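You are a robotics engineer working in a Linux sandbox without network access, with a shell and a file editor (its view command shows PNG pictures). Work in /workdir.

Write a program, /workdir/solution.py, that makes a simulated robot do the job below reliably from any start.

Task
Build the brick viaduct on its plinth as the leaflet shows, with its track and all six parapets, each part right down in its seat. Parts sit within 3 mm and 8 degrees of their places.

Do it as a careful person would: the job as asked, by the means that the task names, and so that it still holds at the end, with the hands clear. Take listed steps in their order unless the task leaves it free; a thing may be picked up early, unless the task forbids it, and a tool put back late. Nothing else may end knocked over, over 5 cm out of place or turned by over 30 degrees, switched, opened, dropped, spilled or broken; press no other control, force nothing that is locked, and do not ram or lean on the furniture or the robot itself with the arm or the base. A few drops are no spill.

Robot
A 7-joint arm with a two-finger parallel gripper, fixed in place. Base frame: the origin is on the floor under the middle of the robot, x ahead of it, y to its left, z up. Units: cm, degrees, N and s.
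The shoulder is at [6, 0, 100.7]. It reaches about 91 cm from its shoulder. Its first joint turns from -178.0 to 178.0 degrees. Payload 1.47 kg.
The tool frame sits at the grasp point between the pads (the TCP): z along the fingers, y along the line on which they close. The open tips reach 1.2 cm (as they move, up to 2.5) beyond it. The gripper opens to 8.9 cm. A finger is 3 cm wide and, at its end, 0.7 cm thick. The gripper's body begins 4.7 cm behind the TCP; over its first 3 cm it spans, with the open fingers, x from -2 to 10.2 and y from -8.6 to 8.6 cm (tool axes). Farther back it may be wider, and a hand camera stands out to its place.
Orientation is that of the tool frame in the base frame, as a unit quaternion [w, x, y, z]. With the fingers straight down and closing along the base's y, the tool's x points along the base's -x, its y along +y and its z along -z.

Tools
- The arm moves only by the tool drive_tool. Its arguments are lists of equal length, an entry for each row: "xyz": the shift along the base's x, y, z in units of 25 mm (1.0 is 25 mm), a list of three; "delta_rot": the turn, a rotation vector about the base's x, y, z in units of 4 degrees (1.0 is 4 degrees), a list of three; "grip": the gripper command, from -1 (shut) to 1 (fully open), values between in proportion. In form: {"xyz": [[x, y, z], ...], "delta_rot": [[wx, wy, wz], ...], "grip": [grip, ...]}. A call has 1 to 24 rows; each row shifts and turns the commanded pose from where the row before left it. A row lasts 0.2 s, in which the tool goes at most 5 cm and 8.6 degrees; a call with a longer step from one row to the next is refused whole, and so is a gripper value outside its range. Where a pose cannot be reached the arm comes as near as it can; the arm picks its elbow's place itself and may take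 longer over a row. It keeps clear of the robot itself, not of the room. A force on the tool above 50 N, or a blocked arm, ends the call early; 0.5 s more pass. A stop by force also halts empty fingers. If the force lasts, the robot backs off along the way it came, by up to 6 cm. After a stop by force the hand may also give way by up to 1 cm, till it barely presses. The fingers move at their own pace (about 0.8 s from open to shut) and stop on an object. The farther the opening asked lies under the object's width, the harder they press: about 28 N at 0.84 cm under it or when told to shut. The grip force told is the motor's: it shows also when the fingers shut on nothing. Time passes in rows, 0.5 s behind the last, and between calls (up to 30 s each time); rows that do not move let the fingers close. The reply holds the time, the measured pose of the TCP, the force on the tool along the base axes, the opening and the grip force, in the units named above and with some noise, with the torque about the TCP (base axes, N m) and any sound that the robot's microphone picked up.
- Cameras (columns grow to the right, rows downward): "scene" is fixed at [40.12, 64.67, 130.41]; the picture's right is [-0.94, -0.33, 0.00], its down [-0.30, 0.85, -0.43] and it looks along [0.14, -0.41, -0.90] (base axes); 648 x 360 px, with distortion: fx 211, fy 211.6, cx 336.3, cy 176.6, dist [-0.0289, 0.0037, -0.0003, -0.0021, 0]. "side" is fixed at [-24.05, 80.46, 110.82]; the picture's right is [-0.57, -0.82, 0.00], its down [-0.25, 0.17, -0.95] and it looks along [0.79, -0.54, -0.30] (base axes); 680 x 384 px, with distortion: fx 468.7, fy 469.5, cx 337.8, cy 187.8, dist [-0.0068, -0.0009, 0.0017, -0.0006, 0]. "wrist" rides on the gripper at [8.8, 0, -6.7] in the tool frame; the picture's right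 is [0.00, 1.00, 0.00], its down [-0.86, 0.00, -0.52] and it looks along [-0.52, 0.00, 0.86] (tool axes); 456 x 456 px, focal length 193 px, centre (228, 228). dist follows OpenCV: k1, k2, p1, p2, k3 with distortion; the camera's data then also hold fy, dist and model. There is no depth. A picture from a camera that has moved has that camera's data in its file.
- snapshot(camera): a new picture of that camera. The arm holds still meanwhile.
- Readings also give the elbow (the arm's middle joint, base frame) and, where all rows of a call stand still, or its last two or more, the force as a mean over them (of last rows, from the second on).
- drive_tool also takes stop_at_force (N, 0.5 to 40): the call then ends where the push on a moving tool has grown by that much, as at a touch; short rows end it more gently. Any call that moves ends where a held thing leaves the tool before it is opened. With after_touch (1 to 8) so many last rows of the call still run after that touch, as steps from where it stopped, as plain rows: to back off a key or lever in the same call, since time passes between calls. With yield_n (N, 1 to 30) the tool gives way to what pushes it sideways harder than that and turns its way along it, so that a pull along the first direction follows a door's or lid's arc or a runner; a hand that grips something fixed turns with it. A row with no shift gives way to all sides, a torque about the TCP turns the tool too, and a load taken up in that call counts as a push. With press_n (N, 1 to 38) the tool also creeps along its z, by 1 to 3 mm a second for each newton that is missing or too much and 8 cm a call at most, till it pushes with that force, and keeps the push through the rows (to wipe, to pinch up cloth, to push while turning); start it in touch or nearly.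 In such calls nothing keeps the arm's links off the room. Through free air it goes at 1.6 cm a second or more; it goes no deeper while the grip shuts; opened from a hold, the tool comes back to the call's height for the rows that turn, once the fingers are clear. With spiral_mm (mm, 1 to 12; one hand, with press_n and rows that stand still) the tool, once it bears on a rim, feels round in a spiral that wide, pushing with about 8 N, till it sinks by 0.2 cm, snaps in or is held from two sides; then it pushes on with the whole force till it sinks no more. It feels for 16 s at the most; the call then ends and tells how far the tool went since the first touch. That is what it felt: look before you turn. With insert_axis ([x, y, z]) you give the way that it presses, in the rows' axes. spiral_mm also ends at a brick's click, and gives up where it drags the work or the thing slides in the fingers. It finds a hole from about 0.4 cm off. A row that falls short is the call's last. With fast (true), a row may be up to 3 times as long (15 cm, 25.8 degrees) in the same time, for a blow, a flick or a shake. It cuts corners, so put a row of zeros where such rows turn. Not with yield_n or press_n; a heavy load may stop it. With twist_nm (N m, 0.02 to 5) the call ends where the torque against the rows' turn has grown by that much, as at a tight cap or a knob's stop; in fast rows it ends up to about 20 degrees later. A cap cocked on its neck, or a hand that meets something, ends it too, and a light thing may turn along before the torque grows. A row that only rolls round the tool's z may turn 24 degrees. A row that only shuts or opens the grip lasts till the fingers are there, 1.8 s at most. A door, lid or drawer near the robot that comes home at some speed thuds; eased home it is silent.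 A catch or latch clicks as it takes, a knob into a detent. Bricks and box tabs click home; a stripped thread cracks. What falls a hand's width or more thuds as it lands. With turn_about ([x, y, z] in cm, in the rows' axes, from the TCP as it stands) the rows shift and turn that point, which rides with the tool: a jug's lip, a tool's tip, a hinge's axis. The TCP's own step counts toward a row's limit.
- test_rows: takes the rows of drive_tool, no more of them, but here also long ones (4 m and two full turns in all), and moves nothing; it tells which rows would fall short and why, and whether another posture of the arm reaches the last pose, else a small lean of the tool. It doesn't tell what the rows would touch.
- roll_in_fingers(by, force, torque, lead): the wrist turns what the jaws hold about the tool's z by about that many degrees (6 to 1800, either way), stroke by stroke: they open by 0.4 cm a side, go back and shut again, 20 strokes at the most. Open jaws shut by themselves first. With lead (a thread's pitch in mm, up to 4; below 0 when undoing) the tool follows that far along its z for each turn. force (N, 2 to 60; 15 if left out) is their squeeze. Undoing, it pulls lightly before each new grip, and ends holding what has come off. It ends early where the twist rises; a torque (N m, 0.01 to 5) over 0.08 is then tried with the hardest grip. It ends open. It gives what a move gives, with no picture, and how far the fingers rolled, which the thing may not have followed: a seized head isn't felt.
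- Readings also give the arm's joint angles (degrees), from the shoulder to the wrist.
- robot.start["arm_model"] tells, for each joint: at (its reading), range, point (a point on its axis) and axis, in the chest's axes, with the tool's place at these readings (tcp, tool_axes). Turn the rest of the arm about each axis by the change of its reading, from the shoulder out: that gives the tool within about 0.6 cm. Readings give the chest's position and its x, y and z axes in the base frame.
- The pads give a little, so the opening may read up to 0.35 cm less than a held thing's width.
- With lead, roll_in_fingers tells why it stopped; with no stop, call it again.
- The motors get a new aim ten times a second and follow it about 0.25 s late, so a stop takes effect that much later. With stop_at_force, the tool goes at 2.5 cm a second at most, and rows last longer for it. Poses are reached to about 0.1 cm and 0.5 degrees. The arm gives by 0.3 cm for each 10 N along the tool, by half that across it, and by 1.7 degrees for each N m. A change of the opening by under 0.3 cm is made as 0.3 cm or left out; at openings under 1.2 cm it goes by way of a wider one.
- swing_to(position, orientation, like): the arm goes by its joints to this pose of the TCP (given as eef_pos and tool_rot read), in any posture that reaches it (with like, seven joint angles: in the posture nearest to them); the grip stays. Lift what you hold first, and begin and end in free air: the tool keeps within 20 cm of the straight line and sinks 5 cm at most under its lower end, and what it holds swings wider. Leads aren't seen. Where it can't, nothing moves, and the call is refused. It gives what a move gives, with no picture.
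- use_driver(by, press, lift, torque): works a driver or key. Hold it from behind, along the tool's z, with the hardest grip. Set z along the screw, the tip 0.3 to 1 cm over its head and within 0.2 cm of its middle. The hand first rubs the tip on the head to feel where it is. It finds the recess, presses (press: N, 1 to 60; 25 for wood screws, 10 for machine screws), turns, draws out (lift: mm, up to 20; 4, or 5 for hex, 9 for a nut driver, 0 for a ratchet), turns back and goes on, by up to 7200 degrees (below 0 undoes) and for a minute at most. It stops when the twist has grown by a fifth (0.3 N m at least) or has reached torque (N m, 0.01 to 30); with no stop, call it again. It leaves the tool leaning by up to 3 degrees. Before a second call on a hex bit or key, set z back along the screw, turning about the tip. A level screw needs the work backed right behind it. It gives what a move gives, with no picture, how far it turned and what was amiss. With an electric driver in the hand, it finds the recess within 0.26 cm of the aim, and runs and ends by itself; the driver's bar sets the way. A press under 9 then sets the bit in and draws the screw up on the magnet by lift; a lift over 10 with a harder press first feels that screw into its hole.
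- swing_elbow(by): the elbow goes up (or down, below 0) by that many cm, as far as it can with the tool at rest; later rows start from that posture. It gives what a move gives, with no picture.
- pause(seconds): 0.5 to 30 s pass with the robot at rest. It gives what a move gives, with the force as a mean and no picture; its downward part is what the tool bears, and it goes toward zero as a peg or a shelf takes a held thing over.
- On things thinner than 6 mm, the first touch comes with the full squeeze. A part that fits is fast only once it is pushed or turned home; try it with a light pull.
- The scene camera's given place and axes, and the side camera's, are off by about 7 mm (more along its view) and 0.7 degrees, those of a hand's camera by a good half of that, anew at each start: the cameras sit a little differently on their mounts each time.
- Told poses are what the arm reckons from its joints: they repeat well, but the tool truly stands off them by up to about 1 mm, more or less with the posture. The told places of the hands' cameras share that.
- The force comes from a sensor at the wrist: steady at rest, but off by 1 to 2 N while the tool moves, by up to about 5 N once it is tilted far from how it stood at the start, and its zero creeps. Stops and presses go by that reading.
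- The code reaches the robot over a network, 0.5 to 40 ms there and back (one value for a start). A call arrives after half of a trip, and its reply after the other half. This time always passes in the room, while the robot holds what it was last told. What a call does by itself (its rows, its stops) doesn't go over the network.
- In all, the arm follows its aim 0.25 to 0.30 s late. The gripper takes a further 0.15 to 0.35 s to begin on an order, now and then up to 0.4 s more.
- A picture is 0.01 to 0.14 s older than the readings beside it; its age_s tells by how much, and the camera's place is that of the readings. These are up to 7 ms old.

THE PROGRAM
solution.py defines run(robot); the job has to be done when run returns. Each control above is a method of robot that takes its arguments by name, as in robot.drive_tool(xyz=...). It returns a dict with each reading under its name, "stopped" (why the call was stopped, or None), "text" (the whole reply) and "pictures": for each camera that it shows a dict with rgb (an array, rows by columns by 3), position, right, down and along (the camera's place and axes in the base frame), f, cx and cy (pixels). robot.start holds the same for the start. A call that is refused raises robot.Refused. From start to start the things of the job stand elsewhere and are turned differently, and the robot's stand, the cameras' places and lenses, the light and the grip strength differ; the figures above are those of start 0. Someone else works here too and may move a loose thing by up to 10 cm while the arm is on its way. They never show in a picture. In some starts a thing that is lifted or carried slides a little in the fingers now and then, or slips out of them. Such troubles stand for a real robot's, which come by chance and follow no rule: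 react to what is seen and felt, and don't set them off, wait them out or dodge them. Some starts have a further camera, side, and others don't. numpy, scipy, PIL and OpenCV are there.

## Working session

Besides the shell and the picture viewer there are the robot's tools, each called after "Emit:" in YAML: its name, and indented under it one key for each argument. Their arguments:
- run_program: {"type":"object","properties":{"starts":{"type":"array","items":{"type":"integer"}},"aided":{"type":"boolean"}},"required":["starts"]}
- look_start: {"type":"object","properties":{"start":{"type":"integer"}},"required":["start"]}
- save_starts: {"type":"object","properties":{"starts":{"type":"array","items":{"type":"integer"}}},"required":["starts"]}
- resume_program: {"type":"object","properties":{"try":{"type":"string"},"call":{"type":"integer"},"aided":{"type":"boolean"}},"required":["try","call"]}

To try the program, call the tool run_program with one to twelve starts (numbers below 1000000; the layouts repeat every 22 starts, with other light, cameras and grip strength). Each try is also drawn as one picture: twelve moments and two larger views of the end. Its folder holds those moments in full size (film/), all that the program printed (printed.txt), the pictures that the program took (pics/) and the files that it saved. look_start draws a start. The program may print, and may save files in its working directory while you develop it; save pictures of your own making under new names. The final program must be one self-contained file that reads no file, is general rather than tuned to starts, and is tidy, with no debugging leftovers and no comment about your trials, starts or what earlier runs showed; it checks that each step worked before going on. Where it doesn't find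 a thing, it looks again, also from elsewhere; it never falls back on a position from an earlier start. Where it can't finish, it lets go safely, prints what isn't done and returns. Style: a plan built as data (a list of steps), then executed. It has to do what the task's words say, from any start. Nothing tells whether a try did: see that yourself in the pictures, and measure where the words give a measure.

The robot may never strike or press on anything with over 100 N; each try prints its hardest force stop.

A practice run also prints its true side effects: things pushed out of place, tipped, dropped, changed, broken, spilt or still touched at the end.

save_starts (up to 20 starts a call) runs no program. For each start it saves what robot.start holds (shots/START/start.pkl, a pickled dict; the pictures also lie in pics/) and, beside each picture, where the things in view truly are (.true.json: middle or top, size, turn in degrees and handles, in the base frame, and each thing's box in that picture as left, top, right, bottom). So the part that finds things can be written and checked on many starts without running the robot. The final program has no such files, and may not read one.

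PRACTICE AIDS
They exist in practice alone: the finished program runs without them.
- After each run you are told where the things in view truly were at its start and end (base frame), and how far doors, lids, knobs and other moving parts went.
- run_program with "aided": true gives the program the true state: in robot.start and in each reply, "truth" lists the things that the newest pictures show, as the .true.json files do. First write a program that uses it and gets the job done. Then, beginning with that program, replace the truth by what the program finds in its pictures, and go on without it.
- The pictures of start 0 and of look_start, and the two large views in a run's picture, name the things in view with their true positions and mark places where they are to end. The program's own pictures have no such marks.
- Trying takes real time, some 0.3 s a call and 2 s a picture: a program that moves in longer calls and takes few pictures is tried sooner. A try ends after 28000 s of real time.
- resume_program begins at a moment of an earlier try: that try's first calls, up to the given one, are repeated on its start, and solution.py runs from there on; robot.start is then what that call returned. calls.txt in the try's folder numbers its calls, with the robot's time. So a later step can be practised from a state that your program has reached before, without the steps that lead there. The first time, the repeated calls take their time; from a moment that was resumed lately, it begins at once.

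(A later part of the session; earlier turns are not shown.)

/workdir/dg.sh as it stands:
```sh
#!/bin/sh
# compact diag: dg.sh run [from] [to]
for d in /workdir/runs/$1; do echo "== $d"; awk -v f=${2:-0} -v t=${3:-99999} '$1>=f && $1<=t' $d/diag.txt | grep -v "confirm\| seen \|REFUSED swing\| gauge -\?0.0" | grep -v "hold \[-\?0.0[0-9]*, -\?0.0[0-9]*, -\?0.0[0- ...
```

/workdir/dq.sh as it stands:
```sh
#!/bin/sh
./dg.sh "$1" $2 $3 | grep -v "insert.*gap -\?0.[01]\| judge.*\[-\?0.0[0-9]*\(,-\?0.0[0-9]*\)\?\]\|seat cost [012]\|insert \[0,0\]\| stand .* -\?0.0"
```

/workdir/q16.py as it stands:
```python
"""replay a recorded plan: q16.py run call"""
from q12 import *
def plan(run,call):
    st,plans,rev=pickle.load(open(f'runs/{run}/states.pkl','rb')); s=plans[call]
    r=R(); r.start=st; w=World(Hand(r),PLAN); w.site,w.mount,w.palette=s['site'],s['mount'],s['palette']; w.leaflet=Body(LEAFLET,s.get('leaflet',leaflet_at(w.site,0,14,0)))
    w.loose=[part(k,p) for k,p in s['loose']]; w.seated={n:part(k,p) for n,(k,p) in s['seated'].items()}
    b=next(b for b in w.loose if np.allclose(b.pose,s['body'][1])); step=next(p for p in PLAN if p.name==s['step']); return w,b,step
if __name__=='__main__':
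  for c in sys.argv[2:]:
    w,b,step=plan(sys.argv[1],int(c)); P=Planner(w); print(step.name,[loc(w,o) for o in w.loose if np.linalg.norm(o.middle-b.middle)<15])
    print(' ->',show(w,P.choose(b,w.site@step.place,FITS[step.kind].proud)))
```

```bash
cd /workdir && cat src/i_build.py
```

```text
# ------------------------------------------------------------------------------------ the plan

Step = namedtuple("Step", "name kind place rests_on beside")
SPANS = {"left": -9.0, "middle": 0.0, "right": 9.0}
LEGS = ["left abutment", "left pier", "right pier", "right abutment"]

PLAN = [
    Step("left abutment", "abutment", shift(-14.5, 0, 1.4), [], []),
    Step("right abutment", "abutment", shift(14.5, 0, 1.4) @ spin(Z, 180), [], []),
    Step("left pier", "pier", shift(-4.5, 0, 1.4), [], []),
    Step("right pier", "pier", shift(4.5, 0, 1.4), [], []),
    *(Step(f"{span} arch", "arch", shift(x, 0, 7.55), LEGS[i:i + 2], []) for i, (span, x) in enumerate(SPANS.items())),
    Step("middle deck", "deck", shift(0, 0, 11.95), ["middle arch"], []),
    Step("left deck", "deck", shift(-9.01, 0, 11.95), ["left arch"], ["middle deck"]),
    Step("right deck", "deck", shift(9.01, 0, 11.95), ["right arch"], ["middle deck"]),
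    Step("left track", "track", shift(-6.8, 0, 12.9), ["left deck", "middle deck"], []),
    Step("right track", "track", shift(6.8, 0, 12.9), ["right deck", "middle deck"], ["left track"]),
    *(Step(f"{side} {span} parapet", "parapet", shift(x, y, 12.75), [f"{span} deck"], [])
      for side, y in (("far", 2.3), ("near", -2.3)) for span, x in SPANS.items()),
]
PLACES = {step.name: step.place for step in PLAN}

# Offsets to try, in turn, when a part lands on its seat's rim or on a neighbour's end. The second one is
# wide of the seat, and so tells how high the rim is for a part that may have slid in the fingers.
ALONG_FIRST = [(0, 0), (0, 0.4), (0, 0), (-0.15, 0), (0.15, 0), (0, 0.12), (0, -0.12),
               (-0.3, 0), (0.3, 0), (0, 0.24), (0, -0.24)]
ACROSS_FIRST = [(0, 0), (0, 0.3), (0, 0), (0, -0.12), (0, 0.12), (-0.1, 0), (0.1, 0), (-0.1, -0.12), (0.1, 0.12),
                (-0.1, 0.12), (0.1, -0.12), (-0.2, 0), (0.2, 0), (0, -0.24), (0, 0.24)]
END_PROBES = np.outer((0, 0, -0.07, 0.07, -0.14, 0.14, -0.04, 0.04, -0.24, 0.24, -0.36, 0.36), (1, 0))

# Per kind: the height over its seat from which it is lined up, how proud the fingers may have to let it go,
# how high it stands on the seat's rim, the height above which it has landed on a neighbour's end instead,
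# the rim probes, whether the seat is an open channel, and where along it the part is pressed home.
Fit = namedtuple("Fit", "hover proud rim end_stop probes channel presses")
FITS = {
    "abutment": Fit(1.8, 0, 0.7, np.inf, ALONG_FIRST, False, (-0.5,)),
    "pier": Fit(1.8, 0, 0.7, np.inf, ALONG_FIRST, False, (0,)),
    "arch": Fit(6.2, 0, 4.7, np.inf, ALONG_FIRST, False, (0,)),
    "deck": Fit(2.0, 0, 0.4, 0.7, ACROSS_FIRST, False, (0,)),
    "track": Fit(2.0, 0.25, 0.38, 0.47, ACROSS_FIRST, True, (-4.5, 4.5)),
    "parapet": Fit(2.4, 0, 0.38, 1.1, ACROSS_FIRST, False, (-2.6, 2.6)),
}
TOO_LOW, TOO_HIGH = -0.15, 0.1
TRIES_PER_STEP = 20
ROUNDS = 3


# --------------------------------------------------------------------------------- doing the job

class Builder:
    def __init__(self, robot):
        self.hand = Hand(robot)
        self.world = World(self.hand, PLAN)
        self.planner = Planner(self.world)
        self.pressed_in_vain = set()

    def seat_of(self, step, view=None):
        """Where the step's part belongs, going by its neighbours, as seen in this view if one is given."""
        world, seats = self.world, []
        guides = [(world.seated[name], PLACES[name]) for name in step.rests_on + step.beside if name in world.seated]
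        for guide, place in guides or [(Body(PLINTH, world.site), np.eye(4))]:
            if view:
                others = [body for body in world.fixed() + [self.hand.load] if body.distance(guide) > 1e-6]
                guide = fit_edges(guide, [view], others, (0.1, 0.1, 0.005, 0.02, 0.02, 0.4), radii=(2.5, 2, 1.5))[0]
            seats += [pose @ invert(place) @ step.place for pose in (guide.pose, guide.pose @ spin(Z, 180))
                      if pose[:3, 0] @ (world.site @ place)[:3, 0] > 0]
        seat = world.site @ step.place
        move = np.mean([(other - seat)[:3, 3] for other in seats], 0) * (0.8, 0.8, 0)
        return shift(move) @ seat @ spin(Z, np.mean([turn_between(seat, other)[2] for other in seats]))

    def check_hold(self, view, skew=False):
        """Finds how the held part sits in the fingers: it may have slid down or swivelled between the pads."""
        hand, world = self.hand, self.world
        load, axes = hand.held.at(view.tool @ hand.held.pose), view.tool[:3, :3]
        known = world.fixed() + world.loose
        evidence = Evidence(world, [view], known, grounded=False)
        pads, down = apply(view.tool, 2 * Z), axes[2, 1] * axes[:, 1] - Z
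        poses = np.array([[shift(drop * down) @ about(pads, spin(axes[:, 1], swivel)) @ load.pose
                           for drop in np.arange(0, 2.5, 0.15)] for swivel in range(-12, 13, 3)])
        scores = evidence.score(load, poses.reshape(-1, 4, 4)).reshape(poses.shape[:2])
        starts = [(load, (0.12, 0.06, 0.05, 0.3, 0.5, 0.4), 0.1)]
        starts += [(load.at(poses[row, scores[row].argmax()]), (0.1, 0.06, 0.12, 0.3, 1.5, 0.4), -0.045 * abs(row - 4))
                   for row in {4, *np.argsort(-scores.max(1))[:3]}]
        starts += [(start, (0.5, 0.2, 0.5, 6, 8, 6), 0.07)
                   for start in ([load, evidence.search(load, reach=0.5, rounds=9)] if skew else [])]
        fits = []
        for start, slack, bonus in starts:
            seen, support = fit_edges(start, [view], known, slack, axes, (2.5, 2, 1.5, 1.5))
            fits.append((support + bonus + 0.3 * evidence.quality(seen)[0], support, seen))
        _, support, seen = max(fits, key=lambda fit: fit[0])
        if DEBUG: DEBUG('hold', hand.held, load.at(invert(view.tool) @ seen.pose), [round(f[0],2) for f in fits]+[support])
        if support > 0.4:
            hand.held = seen.at(invert(view.tool) @ seen.pose)

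    def sight(self, body):
        """A last look at a part from where the hand is about to go down on it."""
        view = self.hand.look(self.world.mount)
        others = self.world.fixed() + [other for other in self.world.loose if other is not body]
        seen, support = fit_edges(body, [view], others, (0.15, 0.15, 0.02, 0.3, 0.3, 1), radii=(3, 2, 1.5))
        if DEBUG: DEBUG('sight', body, seen, support)
        if support < 0.4 and len(view.edges_of(body, others)[0]) > 25:
            raise Setback(f"the {body.kind} is not where it was", body)
        return seen if support > 0.5 else body

    def take(self, transfer):
        hand, world, grasp = self.hand, self.world, transfer.grasp
        self.planner.failed.append(transfer.body.pose @ grasp.pose)
        hand.spread(transfer.opening, world.obstacles())
        hand.travel(transfer.body.pose @ grasp.pose @ shift(0, 0, -STAND_OFF), world.obstacles())
        body = self.sight(transfer.body)
        tool = body.pose @ grasp.pose
        hand.centre_on(tool @ shift(0, 0, -STAND_OFF))
        end, thin = hand.aim @ shift(0, 0, STAND_OFF), body.middle[2] - body.bottom < 0.58
        if hand.drive(shift(0, 0, 0.4 * thin) @ end, step=0.4, touch=5):
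            if np.linalg.norm((hand.pose - tool)[:3, 3]) > 0.3:
                raise Setback(f"the fingers met something on the way to the {body.kind}", transfer.body)
            hand.drive(hand.aim @ shift(0, 0, -0.12))
        elif thin:
            body = self.gauge(body, end, world.obstacles(without=[transfer.body]))
        least = grasp.width if grasp.square else body.shape.size[np.abs(grasp.pose[:3, 1]).argmax()]
        hand.grip(least - 1.3)
        width = hand.reading["width"]
        if not max(least - 0.45, 0.25) < width < grasp.width + 0.3 or hand.reading["grip_force"] < 8:
            raise Setback(f"the fingers missed the {body.kind}", transfer.body)
        held = invert(hand.pose) @ body.pose
        if grasp.square or width < least + 0.03:
            closing = held[:3, np.abs(held[1, :3]).argmax()]
            held = about(apply(held, body.shape.middle), aligning(closing * np.sign(closing[1]), Y)) @ held
            held[1, 3] -= np.mean(pad_contact(body.shape, invert(held) @ shift(0, 0, tip_reach(width)))[:2])
        world.loose.remove(transfer.body)
        hand.held = body.at(held)
        way_out = self.planner.way_out(transfer.body, grasp, world.obstacles())
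        if hand.nudge(0, 0, LIFT, step=0.4, touch=20) or (way_out.any() and hand.nudge(way_out, step=0.4, touch=6)):
            world.loose.append(self.let_go(0.4))
            raise Setback(f"the {body.kind} does not come free", world.loose[-1])
        self.planner.forget(transfer.body)

    def gauge(self, body, tool, obstacles):
        """Brings the open fingers to a thin part at a height that is taken from the ground beside it."""
        hand, rise = self.hand, 0.0
        if clearance(hand.solids(shift(0, 0, -1.2) @ tool), obstacles) < 0:
            rise = hand.feel(obstacles)
            if DEBUG: DEBUG('gauge', round(rise, 2))
        rise = rise if abs(rise) < 0.4 else 0.0
        hand.drive(shift(0, 0, rise) @ tool, step=0.4)
        return body.at(shift(0, 0, rise) @ body.pose)

    def let_go(self, side, sweep=False):
        """Opens a little and draws back; returns the part where it was left.

        With sweep, the open fingers first push it to and fro, so that it drops off its seat's rim.
        """
        hand = self.hand
        body = hand.load
        hand.grip(max(hand.reading["width"] + 0.1 + 2 * side, 1.3))
        if sweep:
            low = shift(0, 0, -0.2) @ hand.aim
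            hand.drive(*(low @ shift(0, y, 0) for y in (0, side + 0.22, -side - 0.2, side + 0.05, 0)), step=0.15)
        hand.drive(hand.aim @ shift(0, 0, -STAND_OFF), step=1.0)
        return body

    def put_down_here(self):
        """Lowers the held part onto whatever is under it, and lets go."""
        self.hand.feel(self.world.obstacles(), beyond=3.0)
        self.world.loose.append(self.let_go(0.6))

    def stand(self, wish=None, skew=False):
        """Stands the held part on the board, at the wished place if it can, and looks how it has come to rest."""
        hand, world = self.hand, self.world
        hand.drive(*(pose for pose, _ in hand.arm.rise(hand.aim, hand.angles, hand.aim[2, 3] + 2)))
        self.check_hold(hand.look(world.mount), skew)
        grasp = Grasp(invert(hand.held.pose), hand.reading["width"], True, 0)
        spots = self.planner.free_spots(hand.load)
        if wish is not None:
            spots.insert(0, shift(*(wish.middle - world.site[:3, 3]) * (1, 1, 0)) @ world.site)
        place = self.planner.place_for(hand.load, grasp, spots)
        if place is None:
            self.put_down_here()
            raise Setback("there is no good place to put a part down", world.loose[-1])
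        goal = place[1]
        hand.travel(shift(0, 0, 3) @ goal @ invert(hand.held.pose), world.obstacles())
        self.check_hold(hand.look(world.mount))
        hand.drive(shift(0, 0, 2.5) @ goal @ invert(hand.held.pose), step=0.4, touch=3)
        rise = hand.feel(world.obstacles(), beyond=1.0)
        if DEBUG: DEBUG('stand', hand.load, round(rise, 2))
        body = self.let_go(0.6)
        world.loose.append(levelled(body, world.site[2, 3]))
        world.inspect(world.loose[-1])

    def insert(self, step, goal):
        """Lines the held part up over its seat and lowers it, feeling round if it lands on the rim."""
        hand, world, fit = self.hand, self.world, FITS[step.kind]
        flip = spin(Z, 180 * (goal[:3, 0] @ self.seat_of(step)[:3, 0] < 0))
        hand.travel(shift(0, 0, fit.hover) @ goal @ invert(hand.held.pose), world.obstacles())
        rims, on_end, height = [], 0, fit.hover
        while len(rims) < len(fit.probes) and on_end < len(END_PROBES):
            view = hand.look(world.mount)
            self.check_hold(view)
            seat = self.seat_of(step, view)
            tool = seat @ shift(*END_PROBES[on_end] + fit.probes[len(rims)], 0) @ flip @ invert(hand.held.pose)
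            hover = shift(0, 0, height) @ tool
            if np.linalg.norm(turn_between(hand.aim, tool)) > 15 or clearance(hand.solids(hover), world.obstacles()) < -0.3:
                break
            hand.centre_on(hover)
            gap = hand.sink_to(tool[2, 3])
            if DEBUG: DEBUG('insert', step, [on_end, len(rims)], gap, '', seat)
            sunk = gap < 0.6 * fit.rim or hand.pose[2, 3] < max(rims, default=-np.inf) - 0.75 * fit.rim
            if sunk or (fit.channel and gap < fit.end_stop):
                return self.let_go(0.4, sweep=not sunk)
            if gap < fit.end_stop:
                rims.append(hand.pose[2, 3])
            elif rims:
                rims.append(-np.inf)
            else:
                on_end += 1
            height = max(height, min(gap + min(fit.rim, 0.8) + 0.4, fit.hover + 2))
            hand.nudge(0, 0, tool[2, 3] + height - hand.aim[2, 3], step=1.0)
        raise Setback(f"the {step.name} does not go into its seat", part(step.kind, goal))

    def touch_top(self, body, along, obstacles):
        """Presses on a part with the shut fingers, which stay there; tells how much higher it is than thought."""
        hand = self.hand
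        top = apply(body.pose, body.shape.hull[1] * Z + along * X)
        lengthwise = body.pose[:3, 0] * (1, 1, 0) * np.sign(body.pose[:3, 0] @ hand.aim[:3, 0])
        above = shift(top + (1.3 + tip_reach(0)) * Z) @ frame(np.column_stack(
            [unit(lengthwise), np.cross(-Z, unit(lengthwise)), -Z]))
        if np.linalg.norm(turn_between(hand.aim, above)) < 45 and np.linalg.norm((above - hand.aim)[:3, 3]) < 10:
            hand.drive(shift(0, 0, max(above[2, 3] - hand.aim[2, 3], 0)) @ hand.aim, above, step=2.0)
        else:
            hand.travel(above, obstacles)
        hand.grip(0)
        return hand.feel(obstacles)

    def press(self, body, along, obstacles):
        """Presses a part down and, if it stands a little proud, rubs it to and fro till it sinks in."""
        hand = self.hand
        rise = self.touch_top(body, along, obstacles)
        if TOO_HIGH < rise < 0.9 and not FITS[body.kind].channel:
            if DEBUG: DEBUG('rub', round(rise, 2))
            rubs = [(0, 0), (0, 0.3), (0, -0.3), (0, 0), (0.3, 0), (-0.3, 0), (0, 0)]
            hand.drive(*(hand.aim @ shift(*rub, 0.12) for rub in rubs), step=0.15)
            hand.nudge(0, 0, 0.6)
            rise = hand.feel(obstacles)
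        return rise

    def press_home(self, body):
        """Presses on a part in its seat; tells whether it stands at the right height wherever it is pressed on."""
        obstacles = np.concatenate([self.world.obstacles(), body.solids()])
        rises = [self.press(body, along, obstacles) for along in FITS[body.kind].presses]
        self.hand.nudge(0, 0, 3)
        if DEBUG: DEBUG('judge', None, body, 0, rises)
        return TOO_LOW < min(rises) and max(rises) < TOO_HIGH

    def verify(self, step, body):
        """Makes sure that a part is in its seat and right down; if not, it counts as loose."""
        world, down = self.world, self.press_home(body)
        world.unseat(step.name)
        off = invert(world.site @ step.place) @ body.pose
        if not down or (FITS[step.kind].channel and (abs(off[0, 3]) > 0.2 or abs(off[1, 0]) > 0.03)):
            world.loose.append(body)
            self.pressed_in_vain.add(step.name)
            raise Setback(f"the {step.name} is not right in its seat", body)
        world.seated[step.name] = body
        world.trust(step.name)

    def as_seated(self, step, body):
        """A part that has been let go in its seat, where the hand camera now shows it."""
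        hand, world = self.hand, self.world
        body = levelled(body, (world.site @ step.place)[2, 3])
        return fit_edges(body, [hand.look(world.mount)], world.fixed(), (0.1, 0.1, 0.005, 0.02, 0.02, 0.5),
                         radii=(2.5, 2, 1.5))[0]

    def verify_doubted(self):
        """Presses once more what may have been hit or has not shown, once nothing can be lying on it."""
        world = self.world
        if not world.missing() and not any(map(world.is_at_viaduct, world.loose)):
            for step in world.top_steps():
                if step.name in world.doubted:
                    self.verify(step, world.seated[step.name])

    def set_fingers_down(self, tool):
        """Brings the shut fingers down at a pose till they touch; tells how much higher than thought that was."""
        hand, obstacles = self.hand, self.world.obstacles()
        hand.spread(0, obstacles)
        hand.travel(shift(0, 0, HOVER) @ tool @ shift(0, 0, -STAND_OFF), obstacles)
        if hand.drive(shift(0, 0, HOVER) @ tool, step=0.4, touch=4):
            raise Setback("the fingers met something on their way down")
        return hand.feel(obstacles, beyond=1.0)

    def drag(self, body, tool, move):
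        """Presses the shut fingers on a part and slides it along."""
        hand, world = self.hand, self.world
        if np.isfinite(self.set_fingers_down(tool)):
            hand.nudge(0, 0, -0.1)
            world.loose.remove(body)
            body = body.at(shift(hand.wipe(move, 4)) @ body.pose)
            world.loose.append(body)
        world.inspect(body)

    def push(self, body, tool, move):
        """Sets the shut fingers down behind a part and pushes it along, just clear of the ground."""
        hand = self.hand
        self.planner.failed.append(body.pose)
        if -0.6 < self.set_fingers_down(tool) < 0.25:
            hand.nudge(0, 0, 0.25)
            hand.nudge(move, step=0.2, touch=4)
            hand.nudge(-0.4 * unit(move))
        hand.nudge(0, 0, 3)
        self.world.inspect(body)

    def carry_out(self, move, step):
        if isinstance(move, (Drag, Push)):
            self.planner.tried.append(move)
            (self.drag if isinstance(move, Drag) else self.push)(*move)
        elif move.seats:
            self.take(move)
            self.verify(step, self.as_seated(step, self.insert(step, move.goal)))
        else:
            self.take(move)
            self.stand(move.body.at(move.goal), skew=not move.grasp.square)

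    def seems_seated(self, body, step):
        """Whether a loose part is so near to a step's place that pressing on it may be all it needs."""
        return (body.kind == step.kind and step.name not in self.pressed_in_vain and tilt_of(body.pose[:3, 2]) < 10
                and body.offset(part(step.kind, self.seat_of(step))) < 0.9)

    def next_step(self, tries):
        """The first open step that has tries left; one whose part seems to be in place goes ahead."""
        steps = [step for step in self.world.open_steps() if tries[step.name] < TRIES_PER_STEP]
        return max(steps, key=lambda step: any(self.seems_seated(body, step) for body in self.world.loose), default=None)

    def advance(self, step, attempt):
        """Moves one part: into the step's seat, or else to where that is easier."""
        world, planner, proud = self.world, self.planner, FITS[step.kind].proud
        seat = part(step.kind, self.seat_of(step))
        above = seat.at(shift(0, 0, 0.5) @ seat.pose).hull()
        in_the_way = [body for body in world.loose if clearance(body.solids(), above) < 0]
        if not in_the_way and step.kind in world.missing() and self.press_home(seat):
            world.seated[step.name] = seat
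            return
        if not in_the_way and not any(body.kind == step.kind for body in world.loose):
            raise Setback(f"no {step.kind} is in sight")
        body = in_the_way[0] if in_the_way else planner.easiest(step.kind, seat.pose, proud)
        if self.seems_seated(body, step):
            world.loose.remove(body)
            self.verify(step, self.as_seated(step, body))
            return
        self.pressed_in_vain.discard(step.name)
        if body.pose[2, 2] < 0.9999 and body not in world.fresh and not (body := world.inspect(body, 50 * attempt)):
            return
        clear_seat = body.kind != step.kind or (attempt % 4 == 3 and world.is_aloft(body))
        move = planner.aside(body, [seat.middle]) if clear_seat else None
        if move is None and body.kind == step.kind:
            move = planner.choose(body, seat.pose, proud)
        if DEBUG: DEBUG('plan', step, body, move)
        if move is None:
            planner.failed.append(shift(body.middle))
            raise Setback(f"the {body.kind} can be neither grasped nor pushed", body)
        self.carry_out(move, step)

    def recover(self, setback, attempt):
        """Frees the hand, and looks for whatever has gone astray."""
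        hand, world = self.hand, self.world
        if hand.held is not None:
            self.stand()
        else:
            hand.grip(max(hand.reading["width"] + 1.2 * (hand.reading["grip_force"] > 5), hand.order))
            with contextlib.suppress(Setback):
                hand.drive(hand.aim @ shift(0, 0, -STAND_OFF), step=1.0)
        if setback.body is None or world.is_at_viaduct(setback.body):
            world.doubted |= set(world.seated)
        if setback.body is not None:
            world.inspect(setback.body, 50 * attempt)
        elif not world.missing():
            world.look_over(turn=25 * attempt)
        for look in (world.survey, world.look_over):
            if world.missing() or world.belied:
                look(turn=25 * attempt)

    def carefully(self, action, attempt):
        """Does an action, and clears up after it if it goes wrong; tells whether it went well."""
        try:
            action()
            return True
        except Setback as first:
            setback = first
        for retry in range(3):
            print(setback)
            try:
                self.recover(setback, attempt + retry)
                break
            except Setback as further:
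                setback = further
        if self.hand.held is not None:
            self.put_down_here()
        return False

    def check_over(self, attempt):
        """Looks the viaduct over, and presses what is then in doubt."""
        self.world.look_over(turn=30 * attempt)
        self.verify_doubted()

    def explore(self):
        """Finds the board and the parts, from other viewpoints if that goes wrong."""
        for attempt in range(ROUNDS - 1):
            try:
                return self.world.explore(turn=20 * attempt)
            except Setback as setback:
                print(setback)
                self.withdraw()
        return self.world.explore(turn=-20)

    def build(self):
        """Works through the plan, and again through whatever a check then finds amiss."""
        world, tries = self.world, Counter()
        self.explore()
        for attempt in range(ROUNDS):
            while step := self.next_step(tries):
                self.carefully(lambda: self.advance(step, tries[step.name]), tries[step.name])
                self.carefully(self.verify_doubted, tries[step.name])
                tries[step.name] += 1 if any(body.kind == step.kind for body in world.loose) else 5
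            if self.carefully(lambda: self.check_over(attempt), attempt) and not world.open_steps():
                return
            tries = Counter({name: min(count, TRIES_PER_STEP - 4) for name, count in tries.items()})

    def withdraw(self):
        """Lets go of whatever is held, and lifts the open hand clear."""
        hand = self.hand
        if hand.held is not None:
            self.put_down_here()
        hand.drive(*(pose for pose, _ in hand.arm.rise(hand.aim, hand.angles, hand.robot.start["eef_pos"][2])))
        hand.grip(OPEN)


def run(robot):
    builder = Builder(robot)
    for action in (builder.build, builder.withdraw):
        try:
            action()
        except (Setback, robot.Refused) as trouble:
            print(f"given up: {trouble}")
    left = [step.name for step in PLAN if step.name not in builder.world.seated]
    print("not done: " + ", ".join(left) if left else "the viaduct is built")
```

```bash
cd /workdir && cat > /tmp/t.sh <<'E'
python q16.py 034_start6 613; python q16.py 034_start122 506 524; python q16.py 034_start17 618 890
E
ls runs | tail -12; cat src/f_arm.py
```

```text
032_start122
032_start17
032_start201
032_start6
033_start122
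033_start17
033_start201
033_start6
034_start122
034_start17
034_start201
034_start6
# ------------------------------------------------------------------------------------- the arm

class Setback(Exception):
    """Something went otherwise than planned; it names the body, if any, that needs a fresh look."""

    def __init__(self, message, body=None):
        super().__init__(message)
        self.body = body


class Arm:
    """The arm's kinematics, with the elbow up and in the arm's plane."""
    DRIVEN = [0, 1, 3, 4, 5, 6]

    def __init__(self, start):
        model, chest = start["arm_model"], frame(np.transpose(start["chest axes"]), start["chest position"])
        self.zero, self.limits = np.array(model["at"]), np.array(model["range"]) + (5, -5)
        self.limits[3] = 42, 158
        self.points, self.axes = apply(chest, np.array(model["point"])), np.array(model["axis"]) @ chest[:3, :3].T
        self.tool = chest @ frame(np.transpose(model["tool_axes"]), model["tcp"])

    def forward(self, angles):
        """The tool's pose, and each joint's place and axis."""
        pose, points, axes = np.eye(4), np.empty((7, 3)), np.empty((7, 3))
        for joint, (point, axis, angle) in enumerate(zip(self.points, self.axes, angles - self.zero)):
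            points[joint], axes[joint] = apply(pose, point), pose[:3, :3] @ axis
            turn = spin(axis, angle)
            turn[:3, 3] = point - turn[:3, :3] @ point
            pose = pose @ turn
        return pose @ self.tool, points, axes

    def solve(self, pose, near=None):
        """Joint angles for the pose, or None."""
        if near is None:
            x, y = (pose[:3, 3] - 25 * pose[:3, 2] - self.points[0])[:2]
            angles = np.array([np.degrees(np.arctan2(y, x)), 10, 0, 100, 0, 70, 0])
            tool, _, axes = self.forward(angles)
            angles[6] = turn_between(aligning(tool[:3, 2], pose[:3, 2]) @ tool, pose) @ pose[:3, 2] * (axes[6] @ tool[:3, 2])
        else:
            angles = np.array(near, float)
        for _ in range(25):
            tool, points, axes = self.forward(angles)
            error = np.r_[pose[:3, 3] - tool[:3, 3], 30 * cv2.Rodrigues(pose[:3, :3] @ tool[:3, :3].T)[0][:, 0]]
            if np.abs(error).max() < 0.03:
                angles[6] = (angles[6] + 180) % 360 - 180 if near is None else angles[6]
                return angles if ((angles > self.limits[:, 0]) & (angles < self.limits[:, 1])).all() else None
            moves = np.hstack([np.cross(axes, tool[:3, 3] - points), 30 * axes])[self.DRIVEN]
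            step = np.degrees(moves @ np.linalg.solve(moves.T @ moves + np.eye(6), error))
            angles[self.DRIVEN] += step * min(1, 25 / np.abs(step).max())
            angles[3] = min(angles[3], self.limits[3, 1] + 1)
            if angles[3] < self.limits[3, 0] - 15:
                break
        return None

    def strain(self, angles):
        """A cost for postures that are nearly stretched, folded or wound up."""
        return max(angles[3] - 145, 55 - angles[3], 20 - abs(angles[5]), abs(angles[6]) - 155, 0) / 15

    def forearm(self, angles):
        _, points, axes = self.forward(angles)
        along = points[4] - points[3]
        pose = frame(np.column_stack([np.cross(axes[3], unit(along)), axes[3], unit(along)]), points[3])
        return solids(np.array([[(-5.5, -7, 0), (5.5, 7, np.linalg.norm(along) + 5)]]), pose)

    def rise(self, pose, angles, height):
        """Poses and angles on a way straight up to that height, drawn in where the reach ends."""
        way = [(pose, angles)]
        while pose[2, 3] < height - 0.5:
            inward = unit((self.points[0] - pose[:3, 3]) * (1, 1, 0))
            for pull in (0, 0.7, 1.5, 3, -1.5):
                above = shift(pull * inward + min(3, height - pose[2, 3]) * Z) @ pose
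                if (solved := self.solve(above, angles)) is not None:
                    break
            else:
                break
            pose, angles = above, solved
            way.append((pose, angles))
        return way


def between(start, end, step=1.0):
    """Poses along the straight way from one pose to another, ends included."""
    move, turn = end[:3, 3] - start[:3, 3], turn_between(start, end)
    count = int(np.ceil(max(np.linalg.norm(move) / step, np.linalg.norm(turn) / 8, 1e-3)))
    return [shift(share * move) @ about(start[:3, 3], spin(turn, share)) @ start for share in np.linspace(0, 1, count + 1)]


class Hand:
    """Moves the hand, and keeps the commanded pose and what is held (as a body in the tool frame)."""

    def __init__(self, robot):
        self.robot, self.arm, self.reading = robot, Arm(robot.start), robot.start
        self.aim, self.order, self.held = self.pose, OPEN, None

    @property
    def pose(self):
        return pose_of(self.reading)

    @property
    def angles(self):
        return np.array(self.reading["joint angles"])

    @property
    def load(self):
        return self.held.at(self.pose @ self.held.pose)

    def solids(self, poses):
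        rows = solids(hand_boxes(self.reading["width"]), poses)
        return rows if self.held is None else np.concatenate([rows, solids(self.held.shape.boxes, poses @ self.held.pose)])

    def _note(self, reading):
        self.reading = reading
        let_slip = reading["width"] < self.order + 0.2 or "left the tool" in (reading["stopped"] or "")
        if self.held is not None and let_slip:
            lost, self.held = self.load, None
            raise Setback(f"the {lost.kind} has left the fingers", lost)

    def _rows(self, rows, **options):
        return self.robot.drive_tool(xyz=[list(move / 2.5) for move, _ in rows],
                                     delta_rot=[list(turn / 4) for _, turn in rows],
                                     grip=[2 * self.order / OPEN - 1] * len(rows), **options)

    def drive(self, *goals, step=4.0, touch=None):
        """Goes straight from pose to pose. With touch, it ends at that force, and tells whether it did."""
        way = [self.aim]
        for goal in goals:
            way += between(way[-1], goal, step)[1:]
        for first in range(0, len(way) - 1, 24):
            leg = way[first:first + 25]
            reading = self._rows([(b[:3, 3] - a[:3, 3], turn_between(a, b)) for a, b in itertools.pairwise(leg)],
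                                 **({"stop_at_force": touch} if touch else {}))
            self.aim, reached = leg[-1], pose_of(reading)
            if touch and reading["stopped"]:
                along = unit(leg[-1][:3, 3] - leg[0][:3, 3])
                self.aim = shift(along * (along @ (reached - self.aim)[:3, 3])) @ self.aim
            elif reading["stopped"] or np.linalg.norm((reached - self.aim)[:3, 3]) > 1:
                self.aim = reached
                self._note(reading)
                raise Setback("the hand fell short")
            self._note(reading)
            if reading["stopped"]:
                return True
        return False

    def nudge(self, *offset, **options):
        return self.drive(shift(*offset) @ self.aim, **options)

    def sink_to(self, level, beyond=0.4):
        """Sinks till it touches, gently near the level where that is due; tells how much higher it was."""
        for stop, step in ((level + 1.0, 0.3), (level - beyond, 0.12)):
            if self.aim[2, 3] > stop + 0.1 and self.nudge(0, 0, stop - self.aim[2, 3], step=step, touch=2.5):
                return self.pose[2, 3] - level
        return -np.inf

    def feel(self, obstacles, beyond=0.4):
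        """Sinks onto the obstacles; tells how much higher they are than thought."""
        return self.sink_to(self.aim[2, 3] - free_fall(self.solids(self.aim), obstacles, 60), beyond)

    def wipe(self, move, force):
        """Slides along while it presses down with that force, till the ground gives way; tells how far it came."""
        start, count = self.pose, int(np.ceil(np.linalg.norm(move) / 0.5))
        for done in range(0, count, 6):
            self.reading = self._rows([(move / count, np.zeros(3))] * min(count - done, 6),
                                      press_n=force, insert_axis=[0, 0, -1], stop_at_force=15)
            if self.reading["stopped"] or self.pose[2, 3] < start[2, 3] - 0.6:
                break
        self.reading = self._rows([(1.0 * Z, np.zeros(3)), (-2.0 * start[:3, 2], np.zeros(3))])
        self.aim = self.pose
        return (self.aim @ shift(0, 0, 2.0) - start)[:3, 3] * (1, 1, 0)

    def centre_on(self, goal):
        """Goes to a pose and takes out what the arm has missed it by."""
        self.drive(goal, step=2.0)
        miss = (goal - self.pose)[:3, 3]
        if np.linalg.norm(miss[:2]) > 0.13:
            self.nudge(miss)

    def grip(self, opening):
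        opening, self.held = float(np.clip(opening, 0, OPEN)), None
        if opening != self.order:
            self.order = opening
            self.reading = self._rows([(np.zeros(3), np.zeros(3))])

    def spread(self, opening, obstacles):
        """Sets the opening, after rising as far as the fingers need to have room for that."""
        swept = hand_boxes(*sorted((opening, self.reading["width"]), reverse=True))
        way = [pose for pose, _ in self.arm.rise(self.aim, self.angles, self.aim[2, 3] + 24)]
        tight = [index for index, pose in enumerate(way) if clearance(solids(swept, pose), obstacles, 0.7) < 0.6]
        if tight and opening != self.order:
            self.drive(*way[1:tight[-1] + 2], step=3.5)
        self.grip(opening)

    def _swing(self, arc):
        """Swings by the joints along an arc of poses and angles: at one go, else in halves, else by rows."""
        goal, angles = arc[-1]
        x, y, z, w = Rotation.from_matrix(goal[:3, :3]).as_quat()
        try:
            reading = self.robot.swing_to(position=list(goal[:3, 3]), orientation=[w, x, y, z], like=list(angles))
        except self.robot.Refused:
            if len(arc) > 3:
                self._swing(arc[:len(arc) // 2])
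                self._swing(arc[len(arc) // 2:])
            else:
                self.drive(*(pose for pose, _ in arc), step=3.5)
            return
        self.aim = pose_of(reading) if reading["stopped"] else goal
        self._note(reading)
        if reading["stopped"]:
            raise Setback("a swing was stopped")

    def _gap_along(self, way, obstacles):
        poses = [pose for (start, _), (end, _) in itertools.pairwise(way) for pose in between(start, end, 0.75)]
        return clearance(solids(hand_boxes(self.reading["width"]), poses), obstacles) if poses else np.inf

    def _pace(self, way, obstacles):
        """The length of a row on a way; the hand strays from long ones where the way bends or the wrist spins."""
        spins = any(np.abs(after - before).max() > 12 for (_, before), (_, after) in itertools.pairwise(way))
        return 0.8 if spins or self._gap_along(way, obstacles) < 1.5 else 3.5

    def travel(self, goal, obstacles):
        """Swings to a pose, rising first and sinking last no more than the obstacles need."""
        if (final := self.arm.solve(goal)) is None:
            raise Setback("a pose is out of reach")
        lowest = min(self.aim[2, 3], goal[2, 3])
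        for height in lowest + np.arange(0, 37, 4):
            up, down = self.arm.rise(self.aim, self.angles, height), self.arm.rise(goal, final, height)[::-1]
            if self._gap_along(down, obstacles) < -0.05:
                break
            start, end = up[-1][1], down[0][1]
            count = int(np.abs(end - start).max() / 4) + 3
            arc = [(self.arm.forward(angles)[0], angles) for angles in np.linspace(start, end, count)[:-1]] + down[:1]
            if clearance(self.solids(np.array([pose for pose, _ in arc])), obstacles) > (2.0 if count > 8 else 1.2):
                self.drive(*(pose for pose, _ in up[1:]), step=self._pace(up, obstacles))
                self._swing(arc[1:])
                self._descend([pose for pose, _ in down[1:]], self._pace(down, obstacles))
                return
        raise Setback("there is no free way")

    def _descend(self, way, step):
        """Comes down by these poses; with a load the last two gently, as it may have slid or dropped."""
        gentle = way[-2:] if self.held is not None else []
        self.drive(*way[:len(way) - len(gentle)], step=step)
        if self.drive(*gentle, step=0.5, touch=6):
            raise Setback(f"the {self.held.kind} has met something on its way down", self.load)

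    def look(self, mount):
        return wrist_view(self.robot.snapshot(camera="wrist")["pictures"]["wrist"], self.reading, mount)

    def viewpoint(self, target, eye, obstacles):
        """The handiest tool pose that has the camera near the eye and the target clear of the fingers."""
        inward = unit((self.arm.points[0] - eye) * (1, 1, 0))
        for offset in (0, 3 * inward, -4 * inward, 6 * inward + 2 * Z, 5 * Z, 10 * inward + 3 * Z, 15 * inward + 3 * Z):
            options = []
            for heading, tilt in itertools.product(range(0, 360, 20), (0, 12, 24, 36, 48)):
                turn = spin(Z, heading) @ spin(X, 180) @ spin(Y, tilt)
                pose = shift(eye + offset - apply(turn, CAMERA_MOUNT[:3, 3])) @ turn
                x, y, z = apply(invert(pose @ CAMERA_MOUNT), target)
                aside, below = np.degrees(np.arctan2((x, y), z))
                if abs(aside) < 22 and -30 < below < 2:
                    roll = np.linalg.norm(turn_between(self.aim, pose))
                    options.append((abs(aside) / 15 + abs(below + 12) / 15 + tilt / 40 + roll / 70, pose))
            for _, pose in sorted(options, key=lambda option: option[0]):
                if clearance(self.solids(pose), obstacles) > 2.2 and (angles := self.arm.solve(pose)) is not None:
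                    if self.arm.strain(angles) < 0.8:
                        return pose
        return None
```

```bash
cd /workdir && ./dq.sh 034_start6 560 760 | head -60
```

```text
== /workdir/runs/034_start6
 613 977 P par(-1.6,3.73,3.05 y-0 t0) drag [-25.5,0.0] t10
 636 1028 MISSING ['parapet']
 645 1053 judge par(-9.0,-2.24,13.60 y-0 t0) 0 [-inf,-inf] 
 659 1074 MISSING ['parapet']
 659 1074 P par(26.2,-2.58,0.29 y83 t90) par(-33.00,-7.00,4.39 y-150 t90) cost 8.0 w1.7 o3.5 t20>70 sq1
 691 1128 MISSING ['parapet']
 701 1156 judge par(-9.0,-2.24,13.60 y-0 t0) 0 [-inf,-inf] 
 701 1156 P par(-33.0,-6.96,4.39 y-39 t90) par(-33.00,-14.50,4.39 y-144 t90) cost 11.4 w0.6 o2.4 t0>0 sq1
 727 1198 MISSING ['parapet']
 737 1222 judge par(-9.0,-2.24,13.60 y-0 t0) 0 [-inf,-inf] 
 737 1222 P par(-33.0,-14.34,4.39 y-100 t90) seat cost 6.4 w0.6 o2.4 t58>32 sq1
 749 1247 DROP over seat near left parapet
 749 1247 !! the parapet has left the fingers
```

```bash
cd /workdir && for m in "0.15,0.15,0.8" "0.1,0.1,0.6" "0.0,0.0,0.6"; do a=$(echo $m | cut -d, -f1); z=$(echo $m | cut -d, -f3); echo "== $m"; python - <<E
import re
s=open('src/g_world.py').read()
s=re.sub(r"boxes \+ \[\(.*?\), \(.*?\)\]", "boxes + [(-$a, -$a, -$a), ($a, $a, $z)]", s)
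open('src/g_world.py','w').write(s)
E
sh mk.sh; sh /tmp/t.sh 2>&1 | grep -- "->"; done
```

```text
== 0.15,0.15,0.8
 -> par(-1.69,3.73,3.05 y-0 t0) drag [0.  1.5] t18
 -> par(-10.91,3.83,3.05 y173 t0) drag [-15.9   4.3] t18
 -> None
 -> par(-7.79,3.64,3.05 y-1 t0) drag [-15.9   4.3] t18
 -> par(1.80,3.69,3.05 y-3 t0) drag [-14.5   3.9] t18
== 0.1,0.1,0.6
 -> par(-1.69,3.73,3.05 y-0 t0) drag [0.  1.5] t18
 -> par(-10.91,3.83,3.05 y173 t0) drag [-15.9   4.3] t18
 -> par(-1.76,3.45,3.05 y-1 t0) drag [-13.    3.5] t18
 -> par(-7.79,3.64,3.05 y-1 t0) drag [-4.2  4.2] t18
 -> par(1.80,3.69,3.05 y-3 t0) drag [-14.5   3.9] t18
== 0.0,0.0,0.6
 -> par(-1.69,3.73,3.05 y-0 t0) drag [0.  1.5] t18
 -> par(-10.91,3.83,3.05 y173 t0) drag [-15.9   4.3] t18
 -> par(-1.76,3.45,3.05 y-1 t0) drag [-13.    3.5] t18
 -> par(-7.79,3.64,3.05 y-1 t0) drag [-4.2  4.2] t18
 -> par(1.80,3.69,3.05 y-3 t0) drag [-14.5   3.9] t18
```

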